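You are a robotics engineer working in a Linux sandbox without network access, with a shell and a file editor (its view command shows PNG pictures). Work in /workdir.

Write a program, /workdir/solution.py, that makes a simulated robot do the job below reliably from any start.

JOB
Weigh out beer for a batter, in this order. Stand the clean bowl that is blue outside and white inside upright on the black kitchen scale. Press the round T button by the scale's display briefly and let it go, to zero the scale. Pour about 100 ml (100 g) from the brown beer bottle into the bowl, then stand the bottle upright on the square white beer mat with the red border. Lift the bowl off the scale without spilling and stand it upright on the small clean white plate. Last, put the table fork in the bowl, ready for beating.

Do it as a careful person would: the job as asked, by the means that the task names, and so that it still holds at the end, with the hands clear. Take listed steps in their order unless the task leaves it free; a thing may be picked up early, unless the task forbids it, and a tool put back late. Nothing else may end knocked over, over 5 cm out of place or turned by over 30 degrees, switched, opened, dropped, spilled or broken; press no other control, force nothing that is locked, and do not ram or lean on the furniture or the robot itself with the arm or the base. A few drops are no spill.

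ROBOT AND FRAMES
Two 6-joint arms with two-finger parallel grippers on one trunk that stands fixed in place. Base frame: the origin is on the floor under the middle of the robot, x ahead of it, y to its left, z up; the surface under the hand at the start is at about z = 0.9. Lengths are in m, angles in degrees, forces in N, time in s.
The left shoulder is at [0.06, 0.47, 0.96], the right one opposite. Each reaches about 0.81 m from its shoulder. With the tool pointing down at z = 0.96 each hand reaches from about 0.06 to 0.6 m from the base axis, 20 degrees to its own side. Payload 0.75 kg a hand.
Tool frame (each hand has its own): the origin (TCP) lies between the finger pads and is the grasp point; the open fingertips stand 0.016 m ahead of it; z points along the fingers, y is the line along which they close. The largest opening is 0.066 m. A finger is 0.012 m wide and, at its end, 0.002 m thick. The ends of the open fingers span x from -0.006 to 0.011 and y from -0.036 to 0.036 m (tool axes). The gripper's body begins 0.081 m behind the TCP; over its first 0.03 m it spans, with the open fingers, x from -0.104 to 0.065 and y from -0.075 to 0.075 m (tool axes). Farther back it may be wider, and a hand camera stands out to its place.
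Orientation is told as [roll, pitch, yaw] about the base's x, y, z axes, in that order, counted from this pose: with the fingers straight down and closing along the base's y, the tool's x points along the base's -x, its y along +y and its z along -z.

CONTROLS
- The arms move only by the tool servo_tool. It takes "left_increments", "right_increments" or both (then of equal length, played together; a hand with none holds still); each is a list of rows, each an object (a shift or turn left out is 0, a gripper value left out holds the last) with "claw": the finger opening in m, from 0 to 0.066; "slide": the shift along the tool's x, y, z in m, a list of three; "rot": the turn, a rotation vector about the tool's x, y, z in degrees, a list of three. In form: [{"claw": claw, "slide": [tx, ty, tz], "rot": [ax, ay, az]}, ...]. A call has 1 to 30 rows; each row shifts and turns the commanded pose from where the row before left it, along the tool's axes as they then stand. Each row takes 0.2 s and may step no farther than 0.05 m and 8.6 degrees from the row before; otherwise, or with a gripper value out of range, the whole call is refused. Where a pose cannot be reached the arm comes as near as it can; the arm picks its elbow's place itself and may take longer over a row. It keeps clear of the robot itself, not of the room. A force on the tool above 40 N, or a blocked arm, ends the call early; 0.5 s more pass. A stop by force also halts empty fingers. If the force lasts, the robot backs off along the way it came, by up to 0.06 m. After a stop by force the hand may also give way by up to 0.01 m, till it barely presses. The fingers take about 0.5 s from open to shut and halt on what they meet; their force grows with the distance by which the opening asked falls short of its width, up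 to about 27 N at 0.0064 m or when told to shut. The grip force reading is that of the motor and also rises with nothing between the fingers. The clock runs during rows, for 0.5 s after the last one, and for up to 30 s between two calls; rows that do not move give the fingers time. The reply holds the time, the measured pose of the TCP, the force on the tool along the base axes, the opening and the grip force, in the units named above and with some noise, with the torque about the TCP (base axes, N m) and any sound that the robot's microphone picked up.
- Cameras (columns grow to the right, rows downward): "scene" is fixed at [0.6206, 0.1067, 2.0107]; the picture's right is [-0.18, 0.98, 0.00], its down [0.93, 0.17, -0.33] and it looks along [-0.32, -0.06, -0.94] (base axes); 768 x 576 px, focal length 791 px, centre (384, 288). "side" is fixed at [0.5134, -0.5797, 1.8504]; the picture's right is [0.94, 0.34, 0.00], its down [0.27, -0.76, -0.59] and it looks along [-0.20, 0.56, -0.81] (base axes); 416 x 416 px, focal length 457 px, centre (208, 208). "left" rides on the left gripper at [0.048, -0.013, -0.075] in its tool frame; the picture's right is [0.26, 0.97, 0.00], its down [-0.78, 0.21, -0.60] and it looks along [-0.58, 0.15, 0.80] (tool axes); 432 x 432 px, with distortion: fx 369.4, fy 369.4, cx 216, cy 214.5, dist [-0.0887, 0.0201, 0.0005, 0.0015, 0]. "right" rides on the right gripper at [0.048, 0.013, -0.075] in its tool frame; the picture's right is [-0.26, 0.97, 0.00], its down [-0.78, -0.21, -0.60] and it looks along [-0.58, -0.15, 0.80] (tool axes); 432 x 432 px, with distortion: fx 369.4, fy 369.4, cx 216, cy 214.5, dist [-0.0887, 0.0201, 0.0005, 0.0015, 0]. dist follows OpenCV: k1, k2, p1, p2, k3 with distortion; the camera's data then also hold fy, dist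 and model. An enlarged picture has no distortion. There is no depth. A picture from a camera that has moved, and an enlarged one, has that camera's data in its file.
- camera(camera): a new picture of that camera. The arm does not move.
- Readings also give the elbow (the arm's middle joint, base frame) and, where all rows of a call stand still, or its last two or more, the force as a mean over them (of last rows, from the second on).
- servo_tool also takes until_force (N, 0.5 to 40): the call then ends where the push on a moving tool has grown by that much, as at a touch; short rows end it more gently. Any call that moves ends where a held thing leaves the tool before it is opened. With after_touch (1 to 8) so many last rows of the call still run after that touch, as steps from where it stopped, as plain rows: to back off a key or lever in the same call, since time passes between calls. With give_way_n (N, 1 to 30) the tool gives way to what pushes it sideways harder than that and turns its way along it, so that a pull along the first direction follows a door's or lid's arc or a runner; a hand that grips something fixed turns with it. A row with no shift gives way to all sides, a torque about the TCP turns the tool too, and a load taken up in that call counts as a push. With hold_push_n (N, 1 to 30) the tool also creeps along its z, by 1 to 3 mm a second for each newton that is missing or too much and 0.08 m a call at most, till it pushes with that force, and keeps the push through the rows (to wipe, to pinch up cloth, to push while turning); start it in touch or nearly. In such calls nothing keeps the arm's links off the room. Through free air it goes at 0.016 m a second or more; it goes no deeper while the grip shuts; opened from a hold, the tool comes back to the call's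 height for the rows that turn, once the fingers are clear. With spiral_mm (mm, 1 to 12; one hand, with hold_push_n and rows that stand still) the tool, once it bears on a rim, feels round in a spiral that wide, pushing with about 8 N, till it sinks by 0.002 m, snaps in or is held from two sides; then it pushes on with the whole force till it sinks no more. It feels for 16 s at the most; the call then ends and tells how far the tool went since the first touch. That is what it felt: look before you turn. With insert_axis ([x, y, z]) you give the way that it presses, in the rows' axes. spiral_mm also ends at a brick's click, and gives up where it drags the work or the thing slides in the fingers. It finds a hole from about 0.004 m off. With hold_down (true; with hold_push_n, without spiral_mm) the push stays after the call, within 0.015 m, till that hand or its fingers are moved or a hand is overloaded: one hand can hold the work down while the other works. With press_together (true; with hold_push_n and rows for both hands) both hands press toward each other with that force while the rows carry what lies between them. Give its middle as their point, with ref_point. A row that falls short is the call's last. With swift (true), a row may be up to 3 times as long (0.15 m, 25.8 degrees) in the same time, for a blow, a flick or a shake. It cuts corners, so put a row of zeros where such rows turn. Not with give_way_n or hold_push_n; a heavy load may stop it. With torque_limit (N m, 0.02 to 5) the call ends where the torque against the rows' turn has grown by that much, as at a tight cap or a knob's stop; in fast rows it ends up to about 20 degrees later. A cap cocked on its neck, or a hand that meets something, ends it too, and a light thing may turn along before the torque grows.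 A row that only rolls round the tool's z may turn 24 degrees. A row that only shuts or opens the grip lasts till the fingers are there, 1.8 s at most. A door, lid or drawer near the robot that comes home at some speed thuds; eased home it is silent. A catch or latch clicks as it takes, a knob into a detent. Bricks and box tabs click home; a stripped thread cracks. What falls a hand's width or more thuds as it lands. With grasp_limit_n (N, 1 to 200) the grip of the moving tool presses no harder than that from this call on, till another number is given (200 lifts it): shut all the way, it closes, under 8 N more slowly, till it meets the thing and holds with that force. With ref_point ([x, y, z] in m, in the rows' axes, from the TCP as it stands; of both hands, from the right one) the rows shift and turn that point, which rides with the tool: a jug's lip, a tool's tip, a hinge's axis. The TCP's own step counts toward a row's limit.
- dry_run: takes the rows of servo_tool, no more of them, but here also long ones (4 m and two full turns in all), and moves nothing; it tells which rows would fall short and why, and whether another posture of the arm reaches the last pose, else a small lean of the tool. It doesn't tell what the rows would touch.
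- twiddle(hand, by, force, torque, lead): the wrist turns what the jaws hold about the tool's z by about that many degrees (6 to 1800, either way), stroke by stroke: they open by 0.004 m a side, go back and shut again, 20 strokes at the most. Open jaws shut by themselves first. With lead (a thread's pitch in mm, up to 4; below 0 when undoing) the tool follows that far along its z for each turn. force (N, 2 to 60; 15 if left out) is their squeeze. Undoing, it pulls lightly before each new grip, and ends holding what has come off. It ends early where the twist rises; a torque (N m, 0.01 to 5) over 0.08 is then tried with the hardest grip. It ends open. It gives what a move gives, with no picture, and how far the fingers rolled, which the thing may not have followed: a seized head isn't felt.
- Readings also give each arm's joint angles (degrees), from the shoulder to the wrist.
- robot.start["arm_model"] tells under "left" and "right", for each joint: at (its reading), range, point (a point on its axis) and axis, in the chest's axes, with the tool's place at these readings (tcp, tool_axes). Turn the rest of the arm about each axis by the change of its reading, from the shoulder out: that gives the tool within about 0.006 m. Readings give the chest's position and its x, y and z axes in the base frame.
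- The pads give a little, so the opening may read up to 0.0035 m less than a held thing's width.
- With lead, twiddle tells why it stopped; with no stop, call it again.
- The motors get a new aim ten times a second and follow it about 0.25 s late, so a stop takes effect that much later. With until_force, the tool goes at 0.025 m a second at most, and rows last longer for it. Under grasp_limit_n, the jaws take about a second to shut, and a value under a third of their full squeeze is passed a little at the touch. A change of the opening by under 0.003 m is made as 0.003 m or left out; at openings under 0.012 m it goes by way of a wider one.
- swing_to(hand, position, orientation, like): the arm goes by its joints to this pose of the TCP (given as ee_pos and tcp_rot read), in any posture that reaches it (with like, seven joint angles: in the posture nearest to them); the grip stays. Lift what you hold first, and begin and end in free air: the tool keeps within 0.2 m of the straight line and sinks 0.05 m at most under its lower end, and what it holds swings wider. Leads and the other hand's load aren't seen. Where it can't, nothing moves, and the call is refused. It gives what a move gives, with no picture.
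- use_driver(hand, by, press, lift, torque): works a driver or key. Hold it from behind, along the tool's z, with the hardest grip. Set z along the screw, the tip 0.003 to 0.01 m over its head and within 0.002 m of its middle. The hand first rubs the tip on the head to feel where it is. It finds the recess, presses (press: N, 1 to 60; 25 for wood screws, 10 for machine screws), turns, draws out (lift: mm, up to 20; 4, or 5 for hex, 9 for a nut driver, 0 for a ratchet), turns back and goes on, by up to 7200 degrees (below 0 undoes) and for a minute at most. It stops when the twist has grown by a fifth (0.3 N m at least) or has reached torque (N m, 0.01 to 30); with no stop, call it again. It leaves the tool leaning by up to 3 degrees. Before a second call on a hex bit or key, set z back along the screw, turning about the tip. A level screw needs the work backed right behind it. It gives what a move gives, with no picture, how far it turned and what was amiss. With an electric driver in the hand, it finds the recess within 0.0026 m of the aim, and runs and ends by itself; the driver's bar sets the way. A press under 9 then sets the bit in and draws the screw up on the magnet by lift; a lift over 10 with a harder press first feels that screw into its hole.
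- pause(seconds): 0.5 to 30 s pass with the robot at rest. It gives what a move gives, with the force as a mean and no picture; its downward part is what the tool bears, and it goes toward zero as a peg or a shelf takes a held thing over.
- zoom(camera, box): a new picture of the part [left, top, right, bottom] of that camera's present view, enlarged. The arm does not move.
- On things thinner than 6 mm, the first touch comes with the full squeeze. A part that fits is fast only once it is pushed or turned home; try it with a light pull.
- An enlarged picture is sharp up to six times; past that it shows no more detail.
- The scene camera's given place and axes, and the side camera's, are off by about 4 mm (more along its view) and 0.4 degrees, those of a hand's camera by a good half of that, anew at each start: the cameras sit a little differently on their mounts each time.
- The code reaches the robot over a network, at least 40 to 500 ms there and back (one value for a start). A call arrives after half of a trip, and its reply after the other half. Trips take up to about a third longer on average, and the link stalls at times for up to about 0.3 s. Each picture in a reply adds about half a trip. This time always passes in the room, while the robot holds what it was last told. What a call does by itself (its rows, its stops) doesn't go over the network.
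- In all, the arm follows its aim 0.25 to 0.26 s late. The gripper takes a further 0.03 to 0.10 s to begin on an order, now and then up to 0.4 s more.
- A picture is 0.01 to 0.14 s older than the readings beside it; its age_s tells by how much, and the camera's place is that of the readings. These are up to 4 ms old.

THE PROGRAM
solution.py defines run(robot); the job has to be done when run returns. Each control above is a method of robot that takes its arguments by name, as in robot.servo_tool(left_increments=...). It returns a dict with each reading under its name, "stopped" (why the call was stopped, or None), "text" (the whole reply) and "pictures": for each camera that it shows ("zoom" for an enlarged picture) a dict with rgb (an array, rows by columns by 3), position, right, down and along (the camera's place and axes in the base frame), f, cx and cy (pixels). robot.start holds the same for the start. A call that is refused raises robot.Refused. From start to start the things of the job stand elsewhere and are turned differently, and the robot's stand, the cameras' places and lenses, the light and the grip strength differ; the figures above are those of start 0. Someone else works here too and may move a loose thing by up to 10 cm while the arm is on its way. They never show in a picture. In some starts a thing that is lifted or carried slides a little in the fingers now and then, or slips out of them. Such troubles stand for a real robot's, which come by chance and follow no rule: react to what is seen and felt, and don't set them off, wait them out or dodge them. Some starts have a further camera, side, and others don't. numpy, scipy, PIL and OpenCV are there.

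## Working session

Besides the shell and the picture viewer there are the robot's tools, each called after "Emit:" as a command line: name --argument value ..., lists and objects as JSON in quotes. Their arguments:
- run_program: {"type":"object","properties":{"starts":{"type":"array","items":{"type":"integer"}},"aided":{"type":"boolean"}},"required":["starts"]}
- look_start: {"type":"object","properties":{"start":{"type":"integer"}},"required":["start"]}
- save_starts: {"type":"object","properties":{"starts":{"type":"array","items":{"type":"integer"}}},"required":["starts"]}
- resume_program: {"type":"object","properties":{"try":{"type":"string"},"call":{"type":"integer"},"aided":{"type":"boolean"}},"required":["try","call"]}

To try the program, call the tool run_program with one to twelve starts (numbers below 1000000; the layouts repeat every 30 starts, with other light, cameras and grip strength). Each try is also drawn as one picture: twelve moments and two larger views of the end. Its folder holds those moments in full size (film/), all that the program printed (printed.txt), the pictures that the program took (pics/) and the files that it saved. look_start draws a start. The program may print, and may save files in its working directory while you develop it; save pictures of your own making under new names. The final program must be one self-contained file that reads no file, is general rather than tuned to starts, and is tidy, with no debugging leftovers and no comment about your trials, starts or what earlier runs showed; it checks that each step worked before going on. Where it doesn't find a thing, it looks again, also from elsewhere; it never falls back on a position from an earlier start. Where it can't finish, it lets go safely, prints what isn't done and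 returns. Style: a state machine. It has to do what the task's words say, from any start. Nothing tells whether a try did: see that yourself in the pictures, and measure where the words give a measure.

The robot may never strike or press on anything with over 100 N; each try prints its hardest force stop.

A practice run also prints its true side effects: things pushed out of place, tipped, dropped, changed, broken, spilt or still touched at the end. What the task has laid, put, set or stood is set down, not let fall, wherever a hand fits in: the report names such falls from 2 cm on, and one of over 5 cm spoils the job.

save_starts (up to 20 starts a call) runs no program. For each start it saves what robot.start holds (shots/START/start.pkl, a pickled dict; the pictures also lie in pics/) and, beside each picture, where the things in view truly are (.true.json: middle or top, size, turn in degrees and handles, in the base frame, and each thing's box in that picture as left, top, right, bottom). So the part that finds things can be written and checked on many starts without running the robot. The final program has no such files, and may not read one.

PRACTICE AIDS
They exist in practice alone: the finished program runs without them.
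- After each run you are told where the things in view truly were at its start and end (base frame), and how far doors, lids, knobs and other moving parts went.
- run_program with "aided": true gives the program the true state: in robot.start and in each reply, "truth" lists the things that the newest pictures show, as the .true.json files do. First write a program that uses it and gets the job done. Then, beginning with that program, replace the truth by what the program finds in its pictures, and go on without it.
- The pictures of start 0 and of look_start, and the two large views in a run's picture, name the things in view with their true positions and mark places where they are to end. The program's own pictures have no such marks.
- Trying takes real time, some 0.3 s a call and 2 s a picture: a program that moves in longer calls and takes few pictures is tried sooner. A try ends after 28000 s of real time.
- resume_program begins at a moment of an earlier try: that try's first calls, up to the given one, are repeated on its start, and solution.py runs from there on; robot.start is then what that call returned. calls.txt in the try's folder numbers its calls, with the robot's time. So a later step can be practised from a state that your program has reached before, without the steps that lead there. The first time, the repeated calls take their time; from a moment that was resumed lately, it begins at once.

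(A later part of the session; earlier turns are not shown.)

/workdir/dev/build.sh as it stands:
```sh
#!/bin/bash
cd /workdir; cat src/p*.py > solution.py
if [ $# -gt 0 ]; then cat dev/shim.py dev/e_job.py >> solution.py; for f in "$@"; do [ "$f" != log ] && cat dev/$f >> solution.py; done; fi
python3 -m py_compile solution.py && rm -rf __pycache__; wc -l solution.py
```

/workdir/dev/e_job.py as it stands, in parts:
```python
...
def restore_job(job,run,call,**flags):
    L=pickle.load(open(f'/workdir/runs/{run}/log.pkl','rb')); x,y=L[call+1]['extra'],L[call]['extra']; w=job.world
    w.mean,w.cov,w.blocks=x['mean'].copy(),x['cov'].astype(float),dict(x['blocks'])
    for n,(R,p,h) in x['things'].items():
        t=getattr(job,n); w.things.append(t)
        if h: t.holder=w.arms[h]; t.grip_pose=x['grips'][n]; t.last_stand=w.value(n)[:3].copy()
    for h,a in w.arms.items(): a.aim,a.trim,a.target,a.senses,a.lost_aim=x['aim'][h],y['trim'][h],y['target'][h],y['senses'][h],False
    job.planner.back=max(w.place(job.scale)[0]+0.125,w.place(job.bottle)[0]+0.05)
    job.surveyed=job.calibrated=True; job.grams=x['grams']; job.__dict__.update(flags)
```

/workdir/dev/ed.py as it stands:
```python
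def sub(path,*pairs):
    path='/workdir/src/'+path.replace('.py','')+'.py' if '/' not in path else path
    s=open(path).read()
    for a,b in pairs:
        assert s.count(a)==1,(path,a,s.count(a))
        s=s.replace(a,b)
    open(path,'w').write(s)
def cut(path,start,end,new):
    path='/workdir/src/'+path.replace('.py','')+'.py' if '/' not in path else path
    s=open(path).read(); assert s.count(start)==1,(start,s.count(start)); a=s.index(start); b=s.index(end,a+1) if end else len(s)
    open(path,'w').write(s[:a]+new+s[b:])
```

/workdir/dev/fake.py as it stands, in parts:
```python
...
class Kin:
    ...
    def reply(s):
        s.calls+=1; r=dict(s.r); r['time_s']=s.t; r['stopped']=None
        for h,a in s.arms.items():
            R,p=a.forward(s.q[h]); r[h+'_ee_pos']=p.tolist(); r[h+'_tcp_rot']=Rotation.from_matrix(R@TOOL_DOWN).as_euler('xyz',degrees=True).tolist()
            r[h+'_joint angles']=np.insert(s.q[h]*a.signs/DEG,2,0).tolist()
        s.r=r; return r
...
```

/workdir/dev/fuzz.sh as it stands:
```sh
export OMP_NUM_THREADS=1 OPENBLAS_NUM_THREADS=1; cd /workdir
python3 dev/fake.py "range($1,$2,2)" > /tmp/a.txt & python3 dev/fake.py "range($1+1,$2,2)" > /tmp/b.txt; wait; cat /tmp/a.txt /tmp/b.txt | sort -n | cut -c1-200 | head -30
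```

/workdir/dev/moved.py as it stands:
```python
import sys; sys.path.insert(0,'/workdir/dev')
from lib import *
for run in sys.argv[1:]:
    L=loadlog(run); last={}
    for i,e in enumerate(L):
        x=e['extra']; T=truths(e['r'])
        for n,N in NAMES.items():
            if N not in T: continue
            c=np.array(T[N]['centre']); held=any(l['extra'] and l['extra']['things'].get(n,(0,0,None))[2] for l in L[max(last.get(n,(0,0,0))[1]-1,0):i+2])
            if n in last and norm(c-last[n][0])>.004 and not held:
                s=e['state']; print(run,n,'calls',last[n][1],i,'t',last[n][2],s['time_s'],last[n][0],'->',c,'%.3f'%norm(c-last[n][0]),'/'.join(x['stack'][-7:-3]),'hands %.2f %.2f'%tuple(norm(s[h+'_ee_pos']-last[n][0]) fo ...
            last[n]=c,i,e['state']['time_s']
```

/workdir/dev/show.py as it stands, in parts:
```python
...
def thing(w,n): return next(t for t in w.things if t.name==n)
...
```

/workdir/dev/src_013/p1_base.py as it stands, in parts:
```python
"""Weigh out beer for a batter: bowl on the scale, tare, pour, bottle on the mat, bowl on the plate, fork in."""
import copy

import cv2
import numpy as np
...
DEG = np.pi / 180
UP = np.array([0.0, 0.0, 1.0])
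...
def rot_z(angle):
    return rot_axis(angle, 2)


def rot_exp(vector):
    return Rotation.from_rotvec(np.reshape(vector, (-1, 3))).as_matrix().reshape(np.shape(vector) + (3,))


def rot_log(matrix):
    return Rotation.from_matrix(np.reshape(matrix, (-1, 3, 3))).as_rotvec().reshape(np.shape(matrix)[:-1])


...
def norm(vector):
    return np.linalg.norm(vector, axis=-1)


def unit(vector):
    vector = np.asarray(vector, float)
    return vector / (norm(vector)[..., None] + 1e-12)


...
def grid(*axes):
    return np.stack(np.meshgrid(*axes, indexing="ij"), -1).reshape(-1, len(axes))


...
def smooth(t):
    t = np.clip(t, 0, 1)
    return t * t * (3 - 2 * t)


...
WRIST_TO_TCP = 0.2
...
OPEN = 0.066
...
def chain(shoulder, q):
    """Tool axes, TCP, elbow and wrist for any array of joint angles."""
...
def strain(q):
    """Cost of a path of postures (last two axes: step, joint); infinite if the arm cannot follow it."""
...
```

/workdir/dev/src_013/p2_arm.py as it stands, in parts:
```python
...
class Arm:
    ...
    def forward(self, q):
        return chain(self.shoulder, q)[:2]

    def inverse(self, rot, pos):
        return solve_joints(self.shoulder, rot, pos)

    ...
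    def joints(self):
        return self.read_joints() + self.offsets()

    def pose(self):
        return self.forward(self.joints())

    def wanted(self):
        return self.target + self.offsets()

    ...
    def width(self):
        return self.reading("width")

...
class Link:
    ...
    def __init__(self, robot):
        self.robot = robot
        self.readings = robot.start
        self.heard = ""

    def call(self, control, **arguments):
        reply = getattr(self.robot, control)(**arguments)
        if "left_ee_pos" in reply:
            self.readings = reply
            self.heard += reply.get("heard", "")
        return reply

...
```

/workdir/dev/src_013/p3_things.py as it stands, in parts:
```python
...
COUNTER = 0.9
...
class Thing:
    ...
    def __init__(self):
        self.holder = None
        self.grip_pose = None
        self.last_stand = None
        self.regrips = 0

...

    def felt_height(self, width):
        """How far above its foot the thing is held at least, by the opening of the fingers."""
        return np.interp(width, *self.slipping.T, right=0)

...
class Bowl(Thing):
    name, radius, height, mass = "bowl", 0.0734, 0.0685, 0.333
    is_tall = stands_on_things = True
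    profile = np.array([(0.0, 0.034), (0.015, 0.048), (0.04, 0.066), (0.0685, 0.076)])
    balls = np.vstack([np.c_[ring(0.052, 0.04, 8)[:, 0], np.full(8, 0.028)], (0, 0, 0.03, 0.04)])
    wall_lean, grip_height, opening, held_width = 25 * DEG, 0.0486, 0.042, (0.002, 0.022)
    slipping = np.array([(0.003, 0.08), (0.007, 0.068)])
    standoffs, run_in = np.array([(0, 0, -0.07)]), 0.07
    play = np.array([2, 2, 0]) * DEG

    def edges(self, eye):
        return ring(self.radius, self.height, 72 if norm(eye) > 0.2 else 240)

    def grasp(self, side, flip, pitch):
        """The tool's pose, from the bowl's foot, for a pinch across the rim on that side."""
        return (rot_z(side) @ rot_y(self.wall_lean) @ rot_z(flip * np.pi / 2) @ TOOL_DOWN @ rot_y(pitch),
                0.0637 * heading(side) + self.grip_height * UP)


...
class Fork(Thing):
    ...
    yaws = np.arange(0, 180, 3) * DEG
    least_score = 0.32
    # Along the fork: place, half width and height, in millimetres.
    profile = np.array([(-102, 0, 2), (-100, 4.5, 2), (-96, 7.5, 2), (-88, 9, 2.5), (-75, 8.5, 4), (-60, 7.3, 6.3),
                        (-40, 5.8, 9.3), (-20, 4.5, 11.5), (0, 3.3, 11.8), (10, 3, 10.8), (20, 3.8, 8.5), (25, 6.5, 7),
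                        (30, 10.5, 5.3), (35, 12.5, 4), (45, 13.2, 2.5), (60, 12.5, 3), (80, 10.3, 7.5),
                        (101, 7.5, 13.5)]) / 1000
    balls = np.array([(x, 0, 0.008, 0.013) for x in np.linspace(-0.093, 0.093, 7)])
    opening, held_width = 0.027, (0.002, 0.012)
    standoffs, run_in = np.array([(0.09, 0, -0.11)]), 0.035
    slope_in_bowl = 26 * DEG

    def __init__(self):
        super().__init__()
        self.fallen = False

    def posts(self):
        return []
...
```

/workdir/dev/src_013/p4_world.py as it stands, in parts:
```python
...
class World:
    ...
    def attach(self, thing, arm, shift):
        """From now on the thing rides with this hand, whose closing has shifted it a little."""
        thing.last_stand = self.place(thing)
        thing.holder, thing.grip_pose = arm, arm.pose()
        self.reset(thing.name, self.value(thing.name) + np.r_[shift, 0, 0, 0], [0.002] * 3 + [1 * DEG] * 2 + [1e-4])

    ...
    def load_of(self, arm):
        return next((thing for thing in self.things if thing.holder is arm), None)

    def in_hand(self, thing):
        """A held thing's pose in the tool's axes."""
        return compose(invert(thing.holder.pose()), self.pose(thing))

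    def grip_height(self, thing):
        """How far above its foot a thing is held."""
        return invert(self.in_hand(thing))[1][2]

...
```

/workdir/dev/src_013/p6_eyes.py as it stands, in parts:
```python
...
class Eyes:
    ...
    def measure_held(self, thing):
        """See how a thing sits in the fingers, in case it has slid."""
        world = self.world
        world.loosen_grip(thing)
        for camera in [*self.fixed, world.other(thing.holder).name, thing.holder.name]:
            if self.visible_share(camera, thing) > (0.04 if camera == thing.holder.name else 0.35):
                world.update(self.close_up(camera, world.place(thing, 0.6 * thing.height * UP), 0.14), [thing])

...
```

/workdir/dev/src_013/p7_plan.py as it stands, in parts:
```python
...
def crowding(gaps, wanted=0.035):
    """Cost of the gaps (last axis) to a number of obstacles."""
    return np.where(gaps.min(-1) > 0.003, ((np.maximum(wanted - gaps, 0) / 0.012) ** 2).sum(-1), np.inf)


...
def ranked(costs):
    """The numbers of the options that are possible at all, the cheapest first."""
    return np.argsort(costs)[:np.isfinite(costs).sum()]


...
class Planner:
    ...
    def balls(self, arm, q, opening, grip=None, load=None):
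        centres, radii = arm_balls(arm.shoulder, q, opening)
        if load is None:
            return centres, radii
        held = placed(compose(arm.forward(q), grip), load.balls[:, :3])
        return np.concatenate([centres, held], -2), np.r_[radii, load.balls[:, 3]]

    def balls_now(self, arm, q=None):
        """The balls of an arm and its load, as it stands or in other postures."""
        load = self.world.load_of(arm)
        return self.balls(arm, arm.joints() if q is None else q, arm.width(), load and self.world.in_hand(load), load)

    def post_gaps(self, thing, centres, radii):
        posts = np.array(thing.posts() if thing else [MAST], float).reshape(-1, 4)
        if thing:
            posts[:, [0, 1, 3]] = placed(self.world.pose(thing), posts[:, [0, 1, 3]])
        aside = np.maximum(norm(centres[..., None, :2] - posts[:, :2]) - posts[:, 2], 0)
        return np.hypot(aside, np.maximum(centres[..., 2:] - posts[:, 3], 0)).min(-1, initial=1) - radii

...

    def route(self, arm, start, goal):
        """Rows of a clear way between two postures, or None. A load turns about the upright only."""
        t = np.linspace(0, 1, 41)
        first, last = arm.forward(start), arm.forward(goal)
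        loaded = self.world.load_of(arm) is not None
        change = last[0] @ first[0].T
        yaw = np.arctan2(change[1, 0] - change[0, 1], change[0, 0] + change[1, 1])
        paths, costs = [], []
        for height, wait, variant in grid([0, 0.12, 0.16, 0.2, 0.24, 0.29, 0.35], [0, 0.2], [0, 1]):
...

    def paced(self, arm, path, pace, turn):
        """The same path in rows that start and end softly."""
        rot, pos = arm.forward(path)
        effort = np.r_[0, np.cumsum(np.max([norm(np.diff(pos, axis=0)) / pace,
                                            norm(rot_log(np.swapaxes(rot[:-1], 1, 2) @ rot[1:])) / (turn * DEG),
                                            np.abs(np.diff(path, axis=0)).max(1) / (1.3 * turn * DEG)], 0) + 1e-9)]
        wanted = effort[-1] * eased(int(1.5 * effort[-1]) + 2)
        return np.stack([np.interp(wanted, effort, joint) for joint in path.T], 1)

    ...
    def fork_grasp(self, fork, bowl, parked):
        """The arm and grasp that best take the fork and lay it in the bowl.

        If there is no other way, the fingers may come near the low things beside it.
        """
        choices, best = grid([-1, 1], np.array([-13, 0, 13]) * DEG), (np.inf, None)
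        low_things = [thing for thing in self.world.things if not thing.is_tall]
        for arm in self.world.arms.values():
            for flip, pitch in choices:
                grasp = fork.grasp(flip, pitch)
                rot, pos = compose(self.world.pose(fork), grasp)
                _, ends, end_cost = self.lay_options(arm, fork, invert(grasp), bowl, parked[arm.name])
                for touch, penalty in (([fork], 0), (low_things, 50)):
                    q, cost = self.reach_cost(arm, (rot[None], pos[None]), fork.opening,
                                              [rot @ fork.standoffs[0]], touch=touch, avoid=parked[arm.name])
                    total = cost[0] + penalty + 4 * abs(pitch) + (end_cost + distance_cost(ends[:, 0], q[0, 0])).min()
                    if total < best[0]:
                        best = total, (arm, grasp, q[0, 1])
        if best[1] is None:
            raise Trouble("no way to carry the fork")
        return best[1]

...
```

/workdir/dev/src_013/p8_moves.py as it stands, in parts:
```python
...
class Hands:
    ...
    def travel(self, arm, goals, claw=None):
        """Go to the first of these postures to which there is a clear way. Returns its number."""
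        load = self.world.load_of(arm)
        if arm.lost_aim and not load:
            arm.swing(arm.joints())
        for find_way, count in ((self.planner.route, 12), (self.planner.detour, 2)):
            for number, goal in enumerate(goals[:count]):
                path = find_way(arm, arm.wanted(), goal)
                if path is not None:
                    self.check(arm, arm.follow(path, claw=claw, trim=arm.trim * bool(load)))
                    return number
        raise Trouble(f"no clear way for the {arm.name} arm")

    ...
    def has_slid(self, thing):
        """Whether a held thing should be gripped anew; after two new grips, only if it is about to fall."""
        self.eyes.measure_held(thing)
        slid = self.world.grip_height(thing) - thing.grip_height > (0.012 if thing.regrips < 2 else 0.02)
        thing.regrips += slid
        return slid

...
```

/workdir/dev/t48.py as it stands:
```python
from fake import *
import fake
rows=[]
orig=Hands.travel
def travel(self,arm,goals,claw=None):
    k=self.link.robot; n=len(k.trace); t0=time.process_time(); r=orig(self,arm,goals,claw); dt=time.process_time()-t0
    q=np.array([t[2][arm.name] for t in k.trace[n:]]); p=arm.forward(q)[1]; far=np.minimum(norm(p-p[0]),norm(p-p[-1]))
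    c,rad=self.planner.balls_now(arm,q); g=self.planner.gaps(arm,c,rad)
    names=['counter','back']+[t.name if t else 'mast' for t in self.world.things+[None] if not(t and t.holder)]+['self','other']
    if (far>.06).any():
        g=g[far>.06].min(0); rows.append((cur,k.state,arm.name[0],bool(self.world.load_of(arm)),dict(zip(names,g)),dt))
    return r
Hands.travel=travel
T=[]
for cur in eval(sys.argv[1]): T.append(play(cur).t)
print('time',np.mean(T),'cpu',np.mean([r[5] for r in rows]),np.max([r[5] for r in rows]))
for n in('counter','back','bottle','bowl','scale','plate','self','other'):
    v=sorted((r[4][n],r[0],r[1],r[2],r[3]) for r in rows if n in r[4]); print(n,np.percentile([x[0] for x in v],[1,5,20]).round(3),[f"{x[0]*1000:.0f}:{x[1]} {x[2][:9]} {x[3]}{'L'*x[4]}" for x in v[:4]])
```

```bash
cd /workdir/dev; export OMP_NUM_THREADS=1 OPENBLAS_NUM_THREADS=1; cat > /tmp/e2.py <<'EOF'
from ed import *
cut('p7_plan','    def balls_now(','    def post_gaps(','''    def balls_now(self, arm, q=None):
        """The balls of an arm and its load, as it stands or in other postures. Empty fingers count as open."""
        load = self.world.load_of(arm)
        return self.balls(arm, arm.joints() if q is None else q, arm.width() if load else OPEN,
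                          load and self.world.in_hand(load), load)

''')
cut('p7_plan','    def route(','    def paced(','''    def route(self, arm, start, goal, margin):
        """Rows of a way between two postures that is clear by this margin once away from its ends, or None.

        It may rise and draw in toward the shoulder. A load turns about the upright only, and stays low if it can.
        """
        t = np.linspace(0, 1, 41)
        first, last = arm.forward(start), arm.forward(goal)
        loaded = self.world.load_of(arm) is not None
        change = last[0] @ first[0].T
        yaw = np.arctan2(change[1, 0] - change[0, 1], change[0, 0] + change[1, 1])
        heights, spans = grid([0, 0.12, 0.16, 0.2, 0.24, 0.29, 0.35], [1, 0.44, 0.36, 0.28]).T[..., None]
        paths, costs = [], []
        for wait, variant in grid([0, 0.2], [0, 1]):
            share, ramp = smooth((t - wait) / (1 - 2 * wait)), smooth(np.minimum(t, 1 - t) / (0.4 - wait))
            plain = start + share[:, None] * (goal - start)
            rot, pos, _, wrist = chain(arm.shoulder, plain)
            if loaded:
                spin = yaw - variant * np.copysign(2 * np.pi, yaw)
                rest = rot_log((rot_z(spin) @ first[0]).T @ last[0])
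                rot = rot_z(share * spin) @ first[0] @ rot_exp(share[:, None] * rest)
            out = (wrist - arm.shoulder) * (1, 1, 0)
            hop, pull = np.maximum(COUNTER + heights - pos[:, 2], 0) * ramp, np.maximum(norm(out) - spans, 0) * ramp
            path = arm.inverse(rot, wrist + rot[..., 2] * WRIST_TO_TCP + hop[..., None] * UP - pull[..., None] * unit(out))
            if variant and not loaded:
                path[..., 3:] = plain[:, 3:]
            paths.append(path)
            costs.append((30 if loaded else 6) * (hop.max(1) + pull.max(1)) + wait)
        paths = np.concatenate(paths)
        costs = np.concatenate(costs) + strain(paths[:, 3:])
        able = np.isfinite(costs)
        far = np.minimum(*(norm(arm.forward(paths[able])[1] - end[1]) for end in (first, last)))[..., None]
        gaps = self.gaps(arm, *self.balls_now(arm, paths[able]))
        gaps += np.maximum(0.008 - gaps[:, :1], 0)
        gaps[gaps < np.minimum(0.4 * far, margin)] = 0
        costs[able] += crowding(gaps, np.minimum(0.025 + 0.4 * far, 0.04 if loaded else 0.06)).sum(1) / 8
        if not np.isfinite(costs.min()):
            return None
        return self.paced(arm, paths[costs.argmin()], *((0.028, 5.0) if loaded or margin < 0.01 else (0.043, 7.3)))

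    def detour(self, arm, start, goal, margin):
        """Rows of such a way with a stop in free space near one of its ends, or None."""
        yaw, *shift = grid(np.array([-40, 0, 40]) * DEG, [-0.12, 0, 0.08], [-0.12, 0, 0.12], [0.04, 0.12, 0.2]).T
        stops = np.vstack([arm.inverse(rot_z(yaw) @ rot, pos + np.transpose(shift))
                           for rot, pos in map(arm.forward, (start, goal))])
        stops = stops[np.isfinite(strain(stops[:, None]))]
        costs = strain(stops[:, None]) + crowding(self.gaps(arm, *self.balls_now(arm, stops)), 0.06)
        for stop in stops[ranked(costs + norm(stops - start) + norm(stops - goal))[:12]]:
            first = self.route(arm, start, stop, margin)
            second = None if first is None else self.route(arm, stop, goal, margin)
            if second is not None:
                return np.vstack([first, second])
        return None

''')
sub('p8_moves',
("""        for find_way, count in ((self.planner.route, 12), (self.planner.detour, 2)):
            for number, goal in enumerate(goals[:count]):
                path = find_way(arm, arm.wanted(), goal)
""","""        for margin, (find_way, count) in product((0.024, 0.014, 0.0), ((self.planner.route, 8), (self.planner.detour, 1))):
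            for number, goal in enumerate(goals[:count]):
                path = find_way(arm, arm.wanted(), goal, margin)
"""),
('''        self.eyes.measure_held(thing)
        slid = self.world.grip_height(thing) - thing.grip_height > (0.012 if thing.regrips < 2 else 0.02)
''','''        self.eyes.measure_held(thing)
        sunk = self.world.grip_height(thing) - thing.grip_height
        slid = thing.has_tipped() or sunk > (0.012 if thing.regrips < 2 else 0.02)
'''))
sub('p1_base',("import copy\n","import copy\nfrom itertools import product\n"))
sub('p3_things',("""        self.grip_pose = None
""","""        self.grip_pose = self.grip_width = None
"""),
('''    def felt_height(self, width):''','''    def has_tipped(self):
        """Whether it has prised the fingers apart since they gripped it."""
        return self.holder.width() > self.grip_width + 0.003

    def felt_height(self, width):'''),
("opening, held_width = 0.027, (0.002, 0.012)","opening, held_width = 0.027, (0.002, 0.0095)"),
("standoffs, run_in = np.array([(0.09, 0, -0.11)]), 0.035","standoffs, run_in = np.array([(0.09, 0, -0.11), (0.07, 0, -0.045)]), 0.035"),
("standoffs, run_in = np.array([(0, 0, -0.07)]), 0.07","standoffs, run_in = np.array([(0, 0, -0.07)]), 0.07"))
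sub('p4_world',("thing.holder, thing.grip_pose = arm, arm.pose()","thing.holder, thing.grip_pose, thing.grip_width = arm, arm.pose(), arm.width()"))
sub('p6_eyes',('''        """See how a thing sits in the fingers, in case it has slid."""
        world = self.world
''','''        """See how a thing sits in the fingers, in case it has slid. One that has tipped rights itself when set down."""
        world = self.world
        if thing.has_tipped():
            return
'''))
sub('p2_arm',('''        self.heard = ""
''',''),('''            self.heard += reply.get("heard", "")
''',''))
sub('/workdir/dev/e_job.py',("t.grip_pose=x['grips'][n];","t.grip_pose=x['grips'][n]; t.grip_width=w.arms[h].width();"))
EOF
PYTHONPATH=. python3 /tmp/e2.py; (python3 t48.py 'range(0,60,2)' > /tmp/a.txt & python3 t48.py 'range(1,60,2)' > /tmp/b.txt; wait); cat /tmp/a.txt /tmp/b.txt; python3 moved.py $(cd ../runs; ls -d 008_* 009_* 010_*) | cut -c1-200 | grep -v "let_go\|back_off" | head -20
```

```text
time 301.4733333333268 cpu 0.29990724272662866 1.253018604999994
counter [0.035 0.045 0.095] ['34:0 bottle_to lL', '34:30 bottle_to lL', '34:38 bottle_to lL', '34:10 bottle_to lL']
back [0.057 0.073 0.119] ['37:32 bowl_to_p rL', '44:24 bowl_to_p rL', '44:54 bowl_to_p rL', '52:32 pour l']
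bottle [0.029 0.035 0.066] ['24:54 bowl_to_s lL', '27:6 bottle_to l', '27:36 bottle_to l', '27:12 bottle_to l']
bowl [0.045 0.05  0.065] ['36:12 fork_to_b rL', '36:42 fork_to_b rL', '39:16 fork_to_b rL', '39:46 fork_to_b rL']
scale [0.036 0.041 0.102] ['28:2 bowl_to_s rL', '29:58 bowl_to_s lL', '35:6 bowl_to_s rL', '36:26 bowl_to_s rL']
plate [0.035 0.085 0.117] ['34:36 bowl_to_p rL', '34:6 bowl_to_p rL', '35:14 bowl_to_p rL', '35:44 bowl_to_p rL']
self [0.094 0.141 0.192] ['87:28 bottle_to l', '87:58 bottle_to l', '88:40 bottle_to l', '91:24 bottle_to l']
other [0.039 0.051 0.1  ] ['26:32 bowl_to_s l', '26:2 bowl_to_s l', '33:58 bottle_to l', '33:28 bottle_to l']
time 294.4833333333272 cpu 0.2972532594635958 1.2671639060000075
counter [0.036 0.043 0.094] ['31:17 bottle_to lL', '31:47 bottle_to lL', '31:49 bottle_to lL', '34:55 bottle_to lL']
back [0.053 0.072 0.118] ['34:11 bowl_to_p rL', '34:41 bowl_to_p rL', '37:29 bowl_to_p rL', '45:39 bowl_to_p rL']
bottle [0.028 0.033 0.061] ['24:11 bowl_to_s lL', '24:41 bowl_to_s lL', '26:9 bottle_to l', '26:39 bottle_to l']
bowl [0.04  0.051 0.064] ['18:41 fork_to_b rL', '34:15 fork_to_b rL', '34:45 fork_to_b rL', '36:31 fork_to_b rL']
scale [0.03  0.041 0.105] ['24:3 bowl_to_s rL', '24:33 bowl_to_s rL', '25:5 bowl_to_s lL', '25:35 bowl_to_s lL']
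plate [0.036 0.075 0.114] ['33:19 bowl_to_p rL', '35:17 bowl_to_p rL', '35:47 bowl_to_p rL', '35:29 bowl_to_p rL']
self [0.099 0.142 0.191] ['79:27 bottle_to l', '89:11 bottle_to l', '89:41 bottle_to l', '90:25 bottle_to l']
other [0.036 0.051 0.102] ['30:43 bottle_to l', '30:23 bottle_to lL', '30:53 bottle_to lL', '33:13 bottle_to l']
010_start10 bowl calls 24 25 t 54.2 62.5 [0.337 0.165 0.934] -> [0.377 0.12  0.934] 0.060 run/bowl_to_scale/carry_bowl/travel hands 0.13 0.93
010_start10 bowl calls 25 26 t 62.5 64.6 [0.377 0.12  0.934] -> [0.382 0.115 0.934] 0.007 run/bowl_to_scale/carry_bowl/travel hands 0.17 0.89
```

```bash
cd /workdir/dev; export OMP_NUM_THREADS=1 OPENBLAS_NUM_THREADS=1; cat > /tmp/e3.py <<'EOF'
from ed import *
sub('p3_things',
("(0.07, 0, -0.045)]), 0.035","(0.08, 0, -0.05)]), 0.035"),
("standoffs, run_in = np.array([(0, 0, -0.07)]), 0.07","standoffs, run_in = np.array([(0, 0, -0.07), (0, 0, -0.04)]), 0.04"))
sub('p7_plan',("""[rot @ fork.standoffs[0]], touch=touch""","""fork.standoffs @ rot.T, touch=touch"""))
EOF
PYTHONPATH=. python3 /tmp/e3.py; bash fuzz.sh 0 30; cd ..; dev/build.sh log; mkdir -p dev/src_014; cp src/* dev/src_014/
```

```text
2110 solution.py
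```

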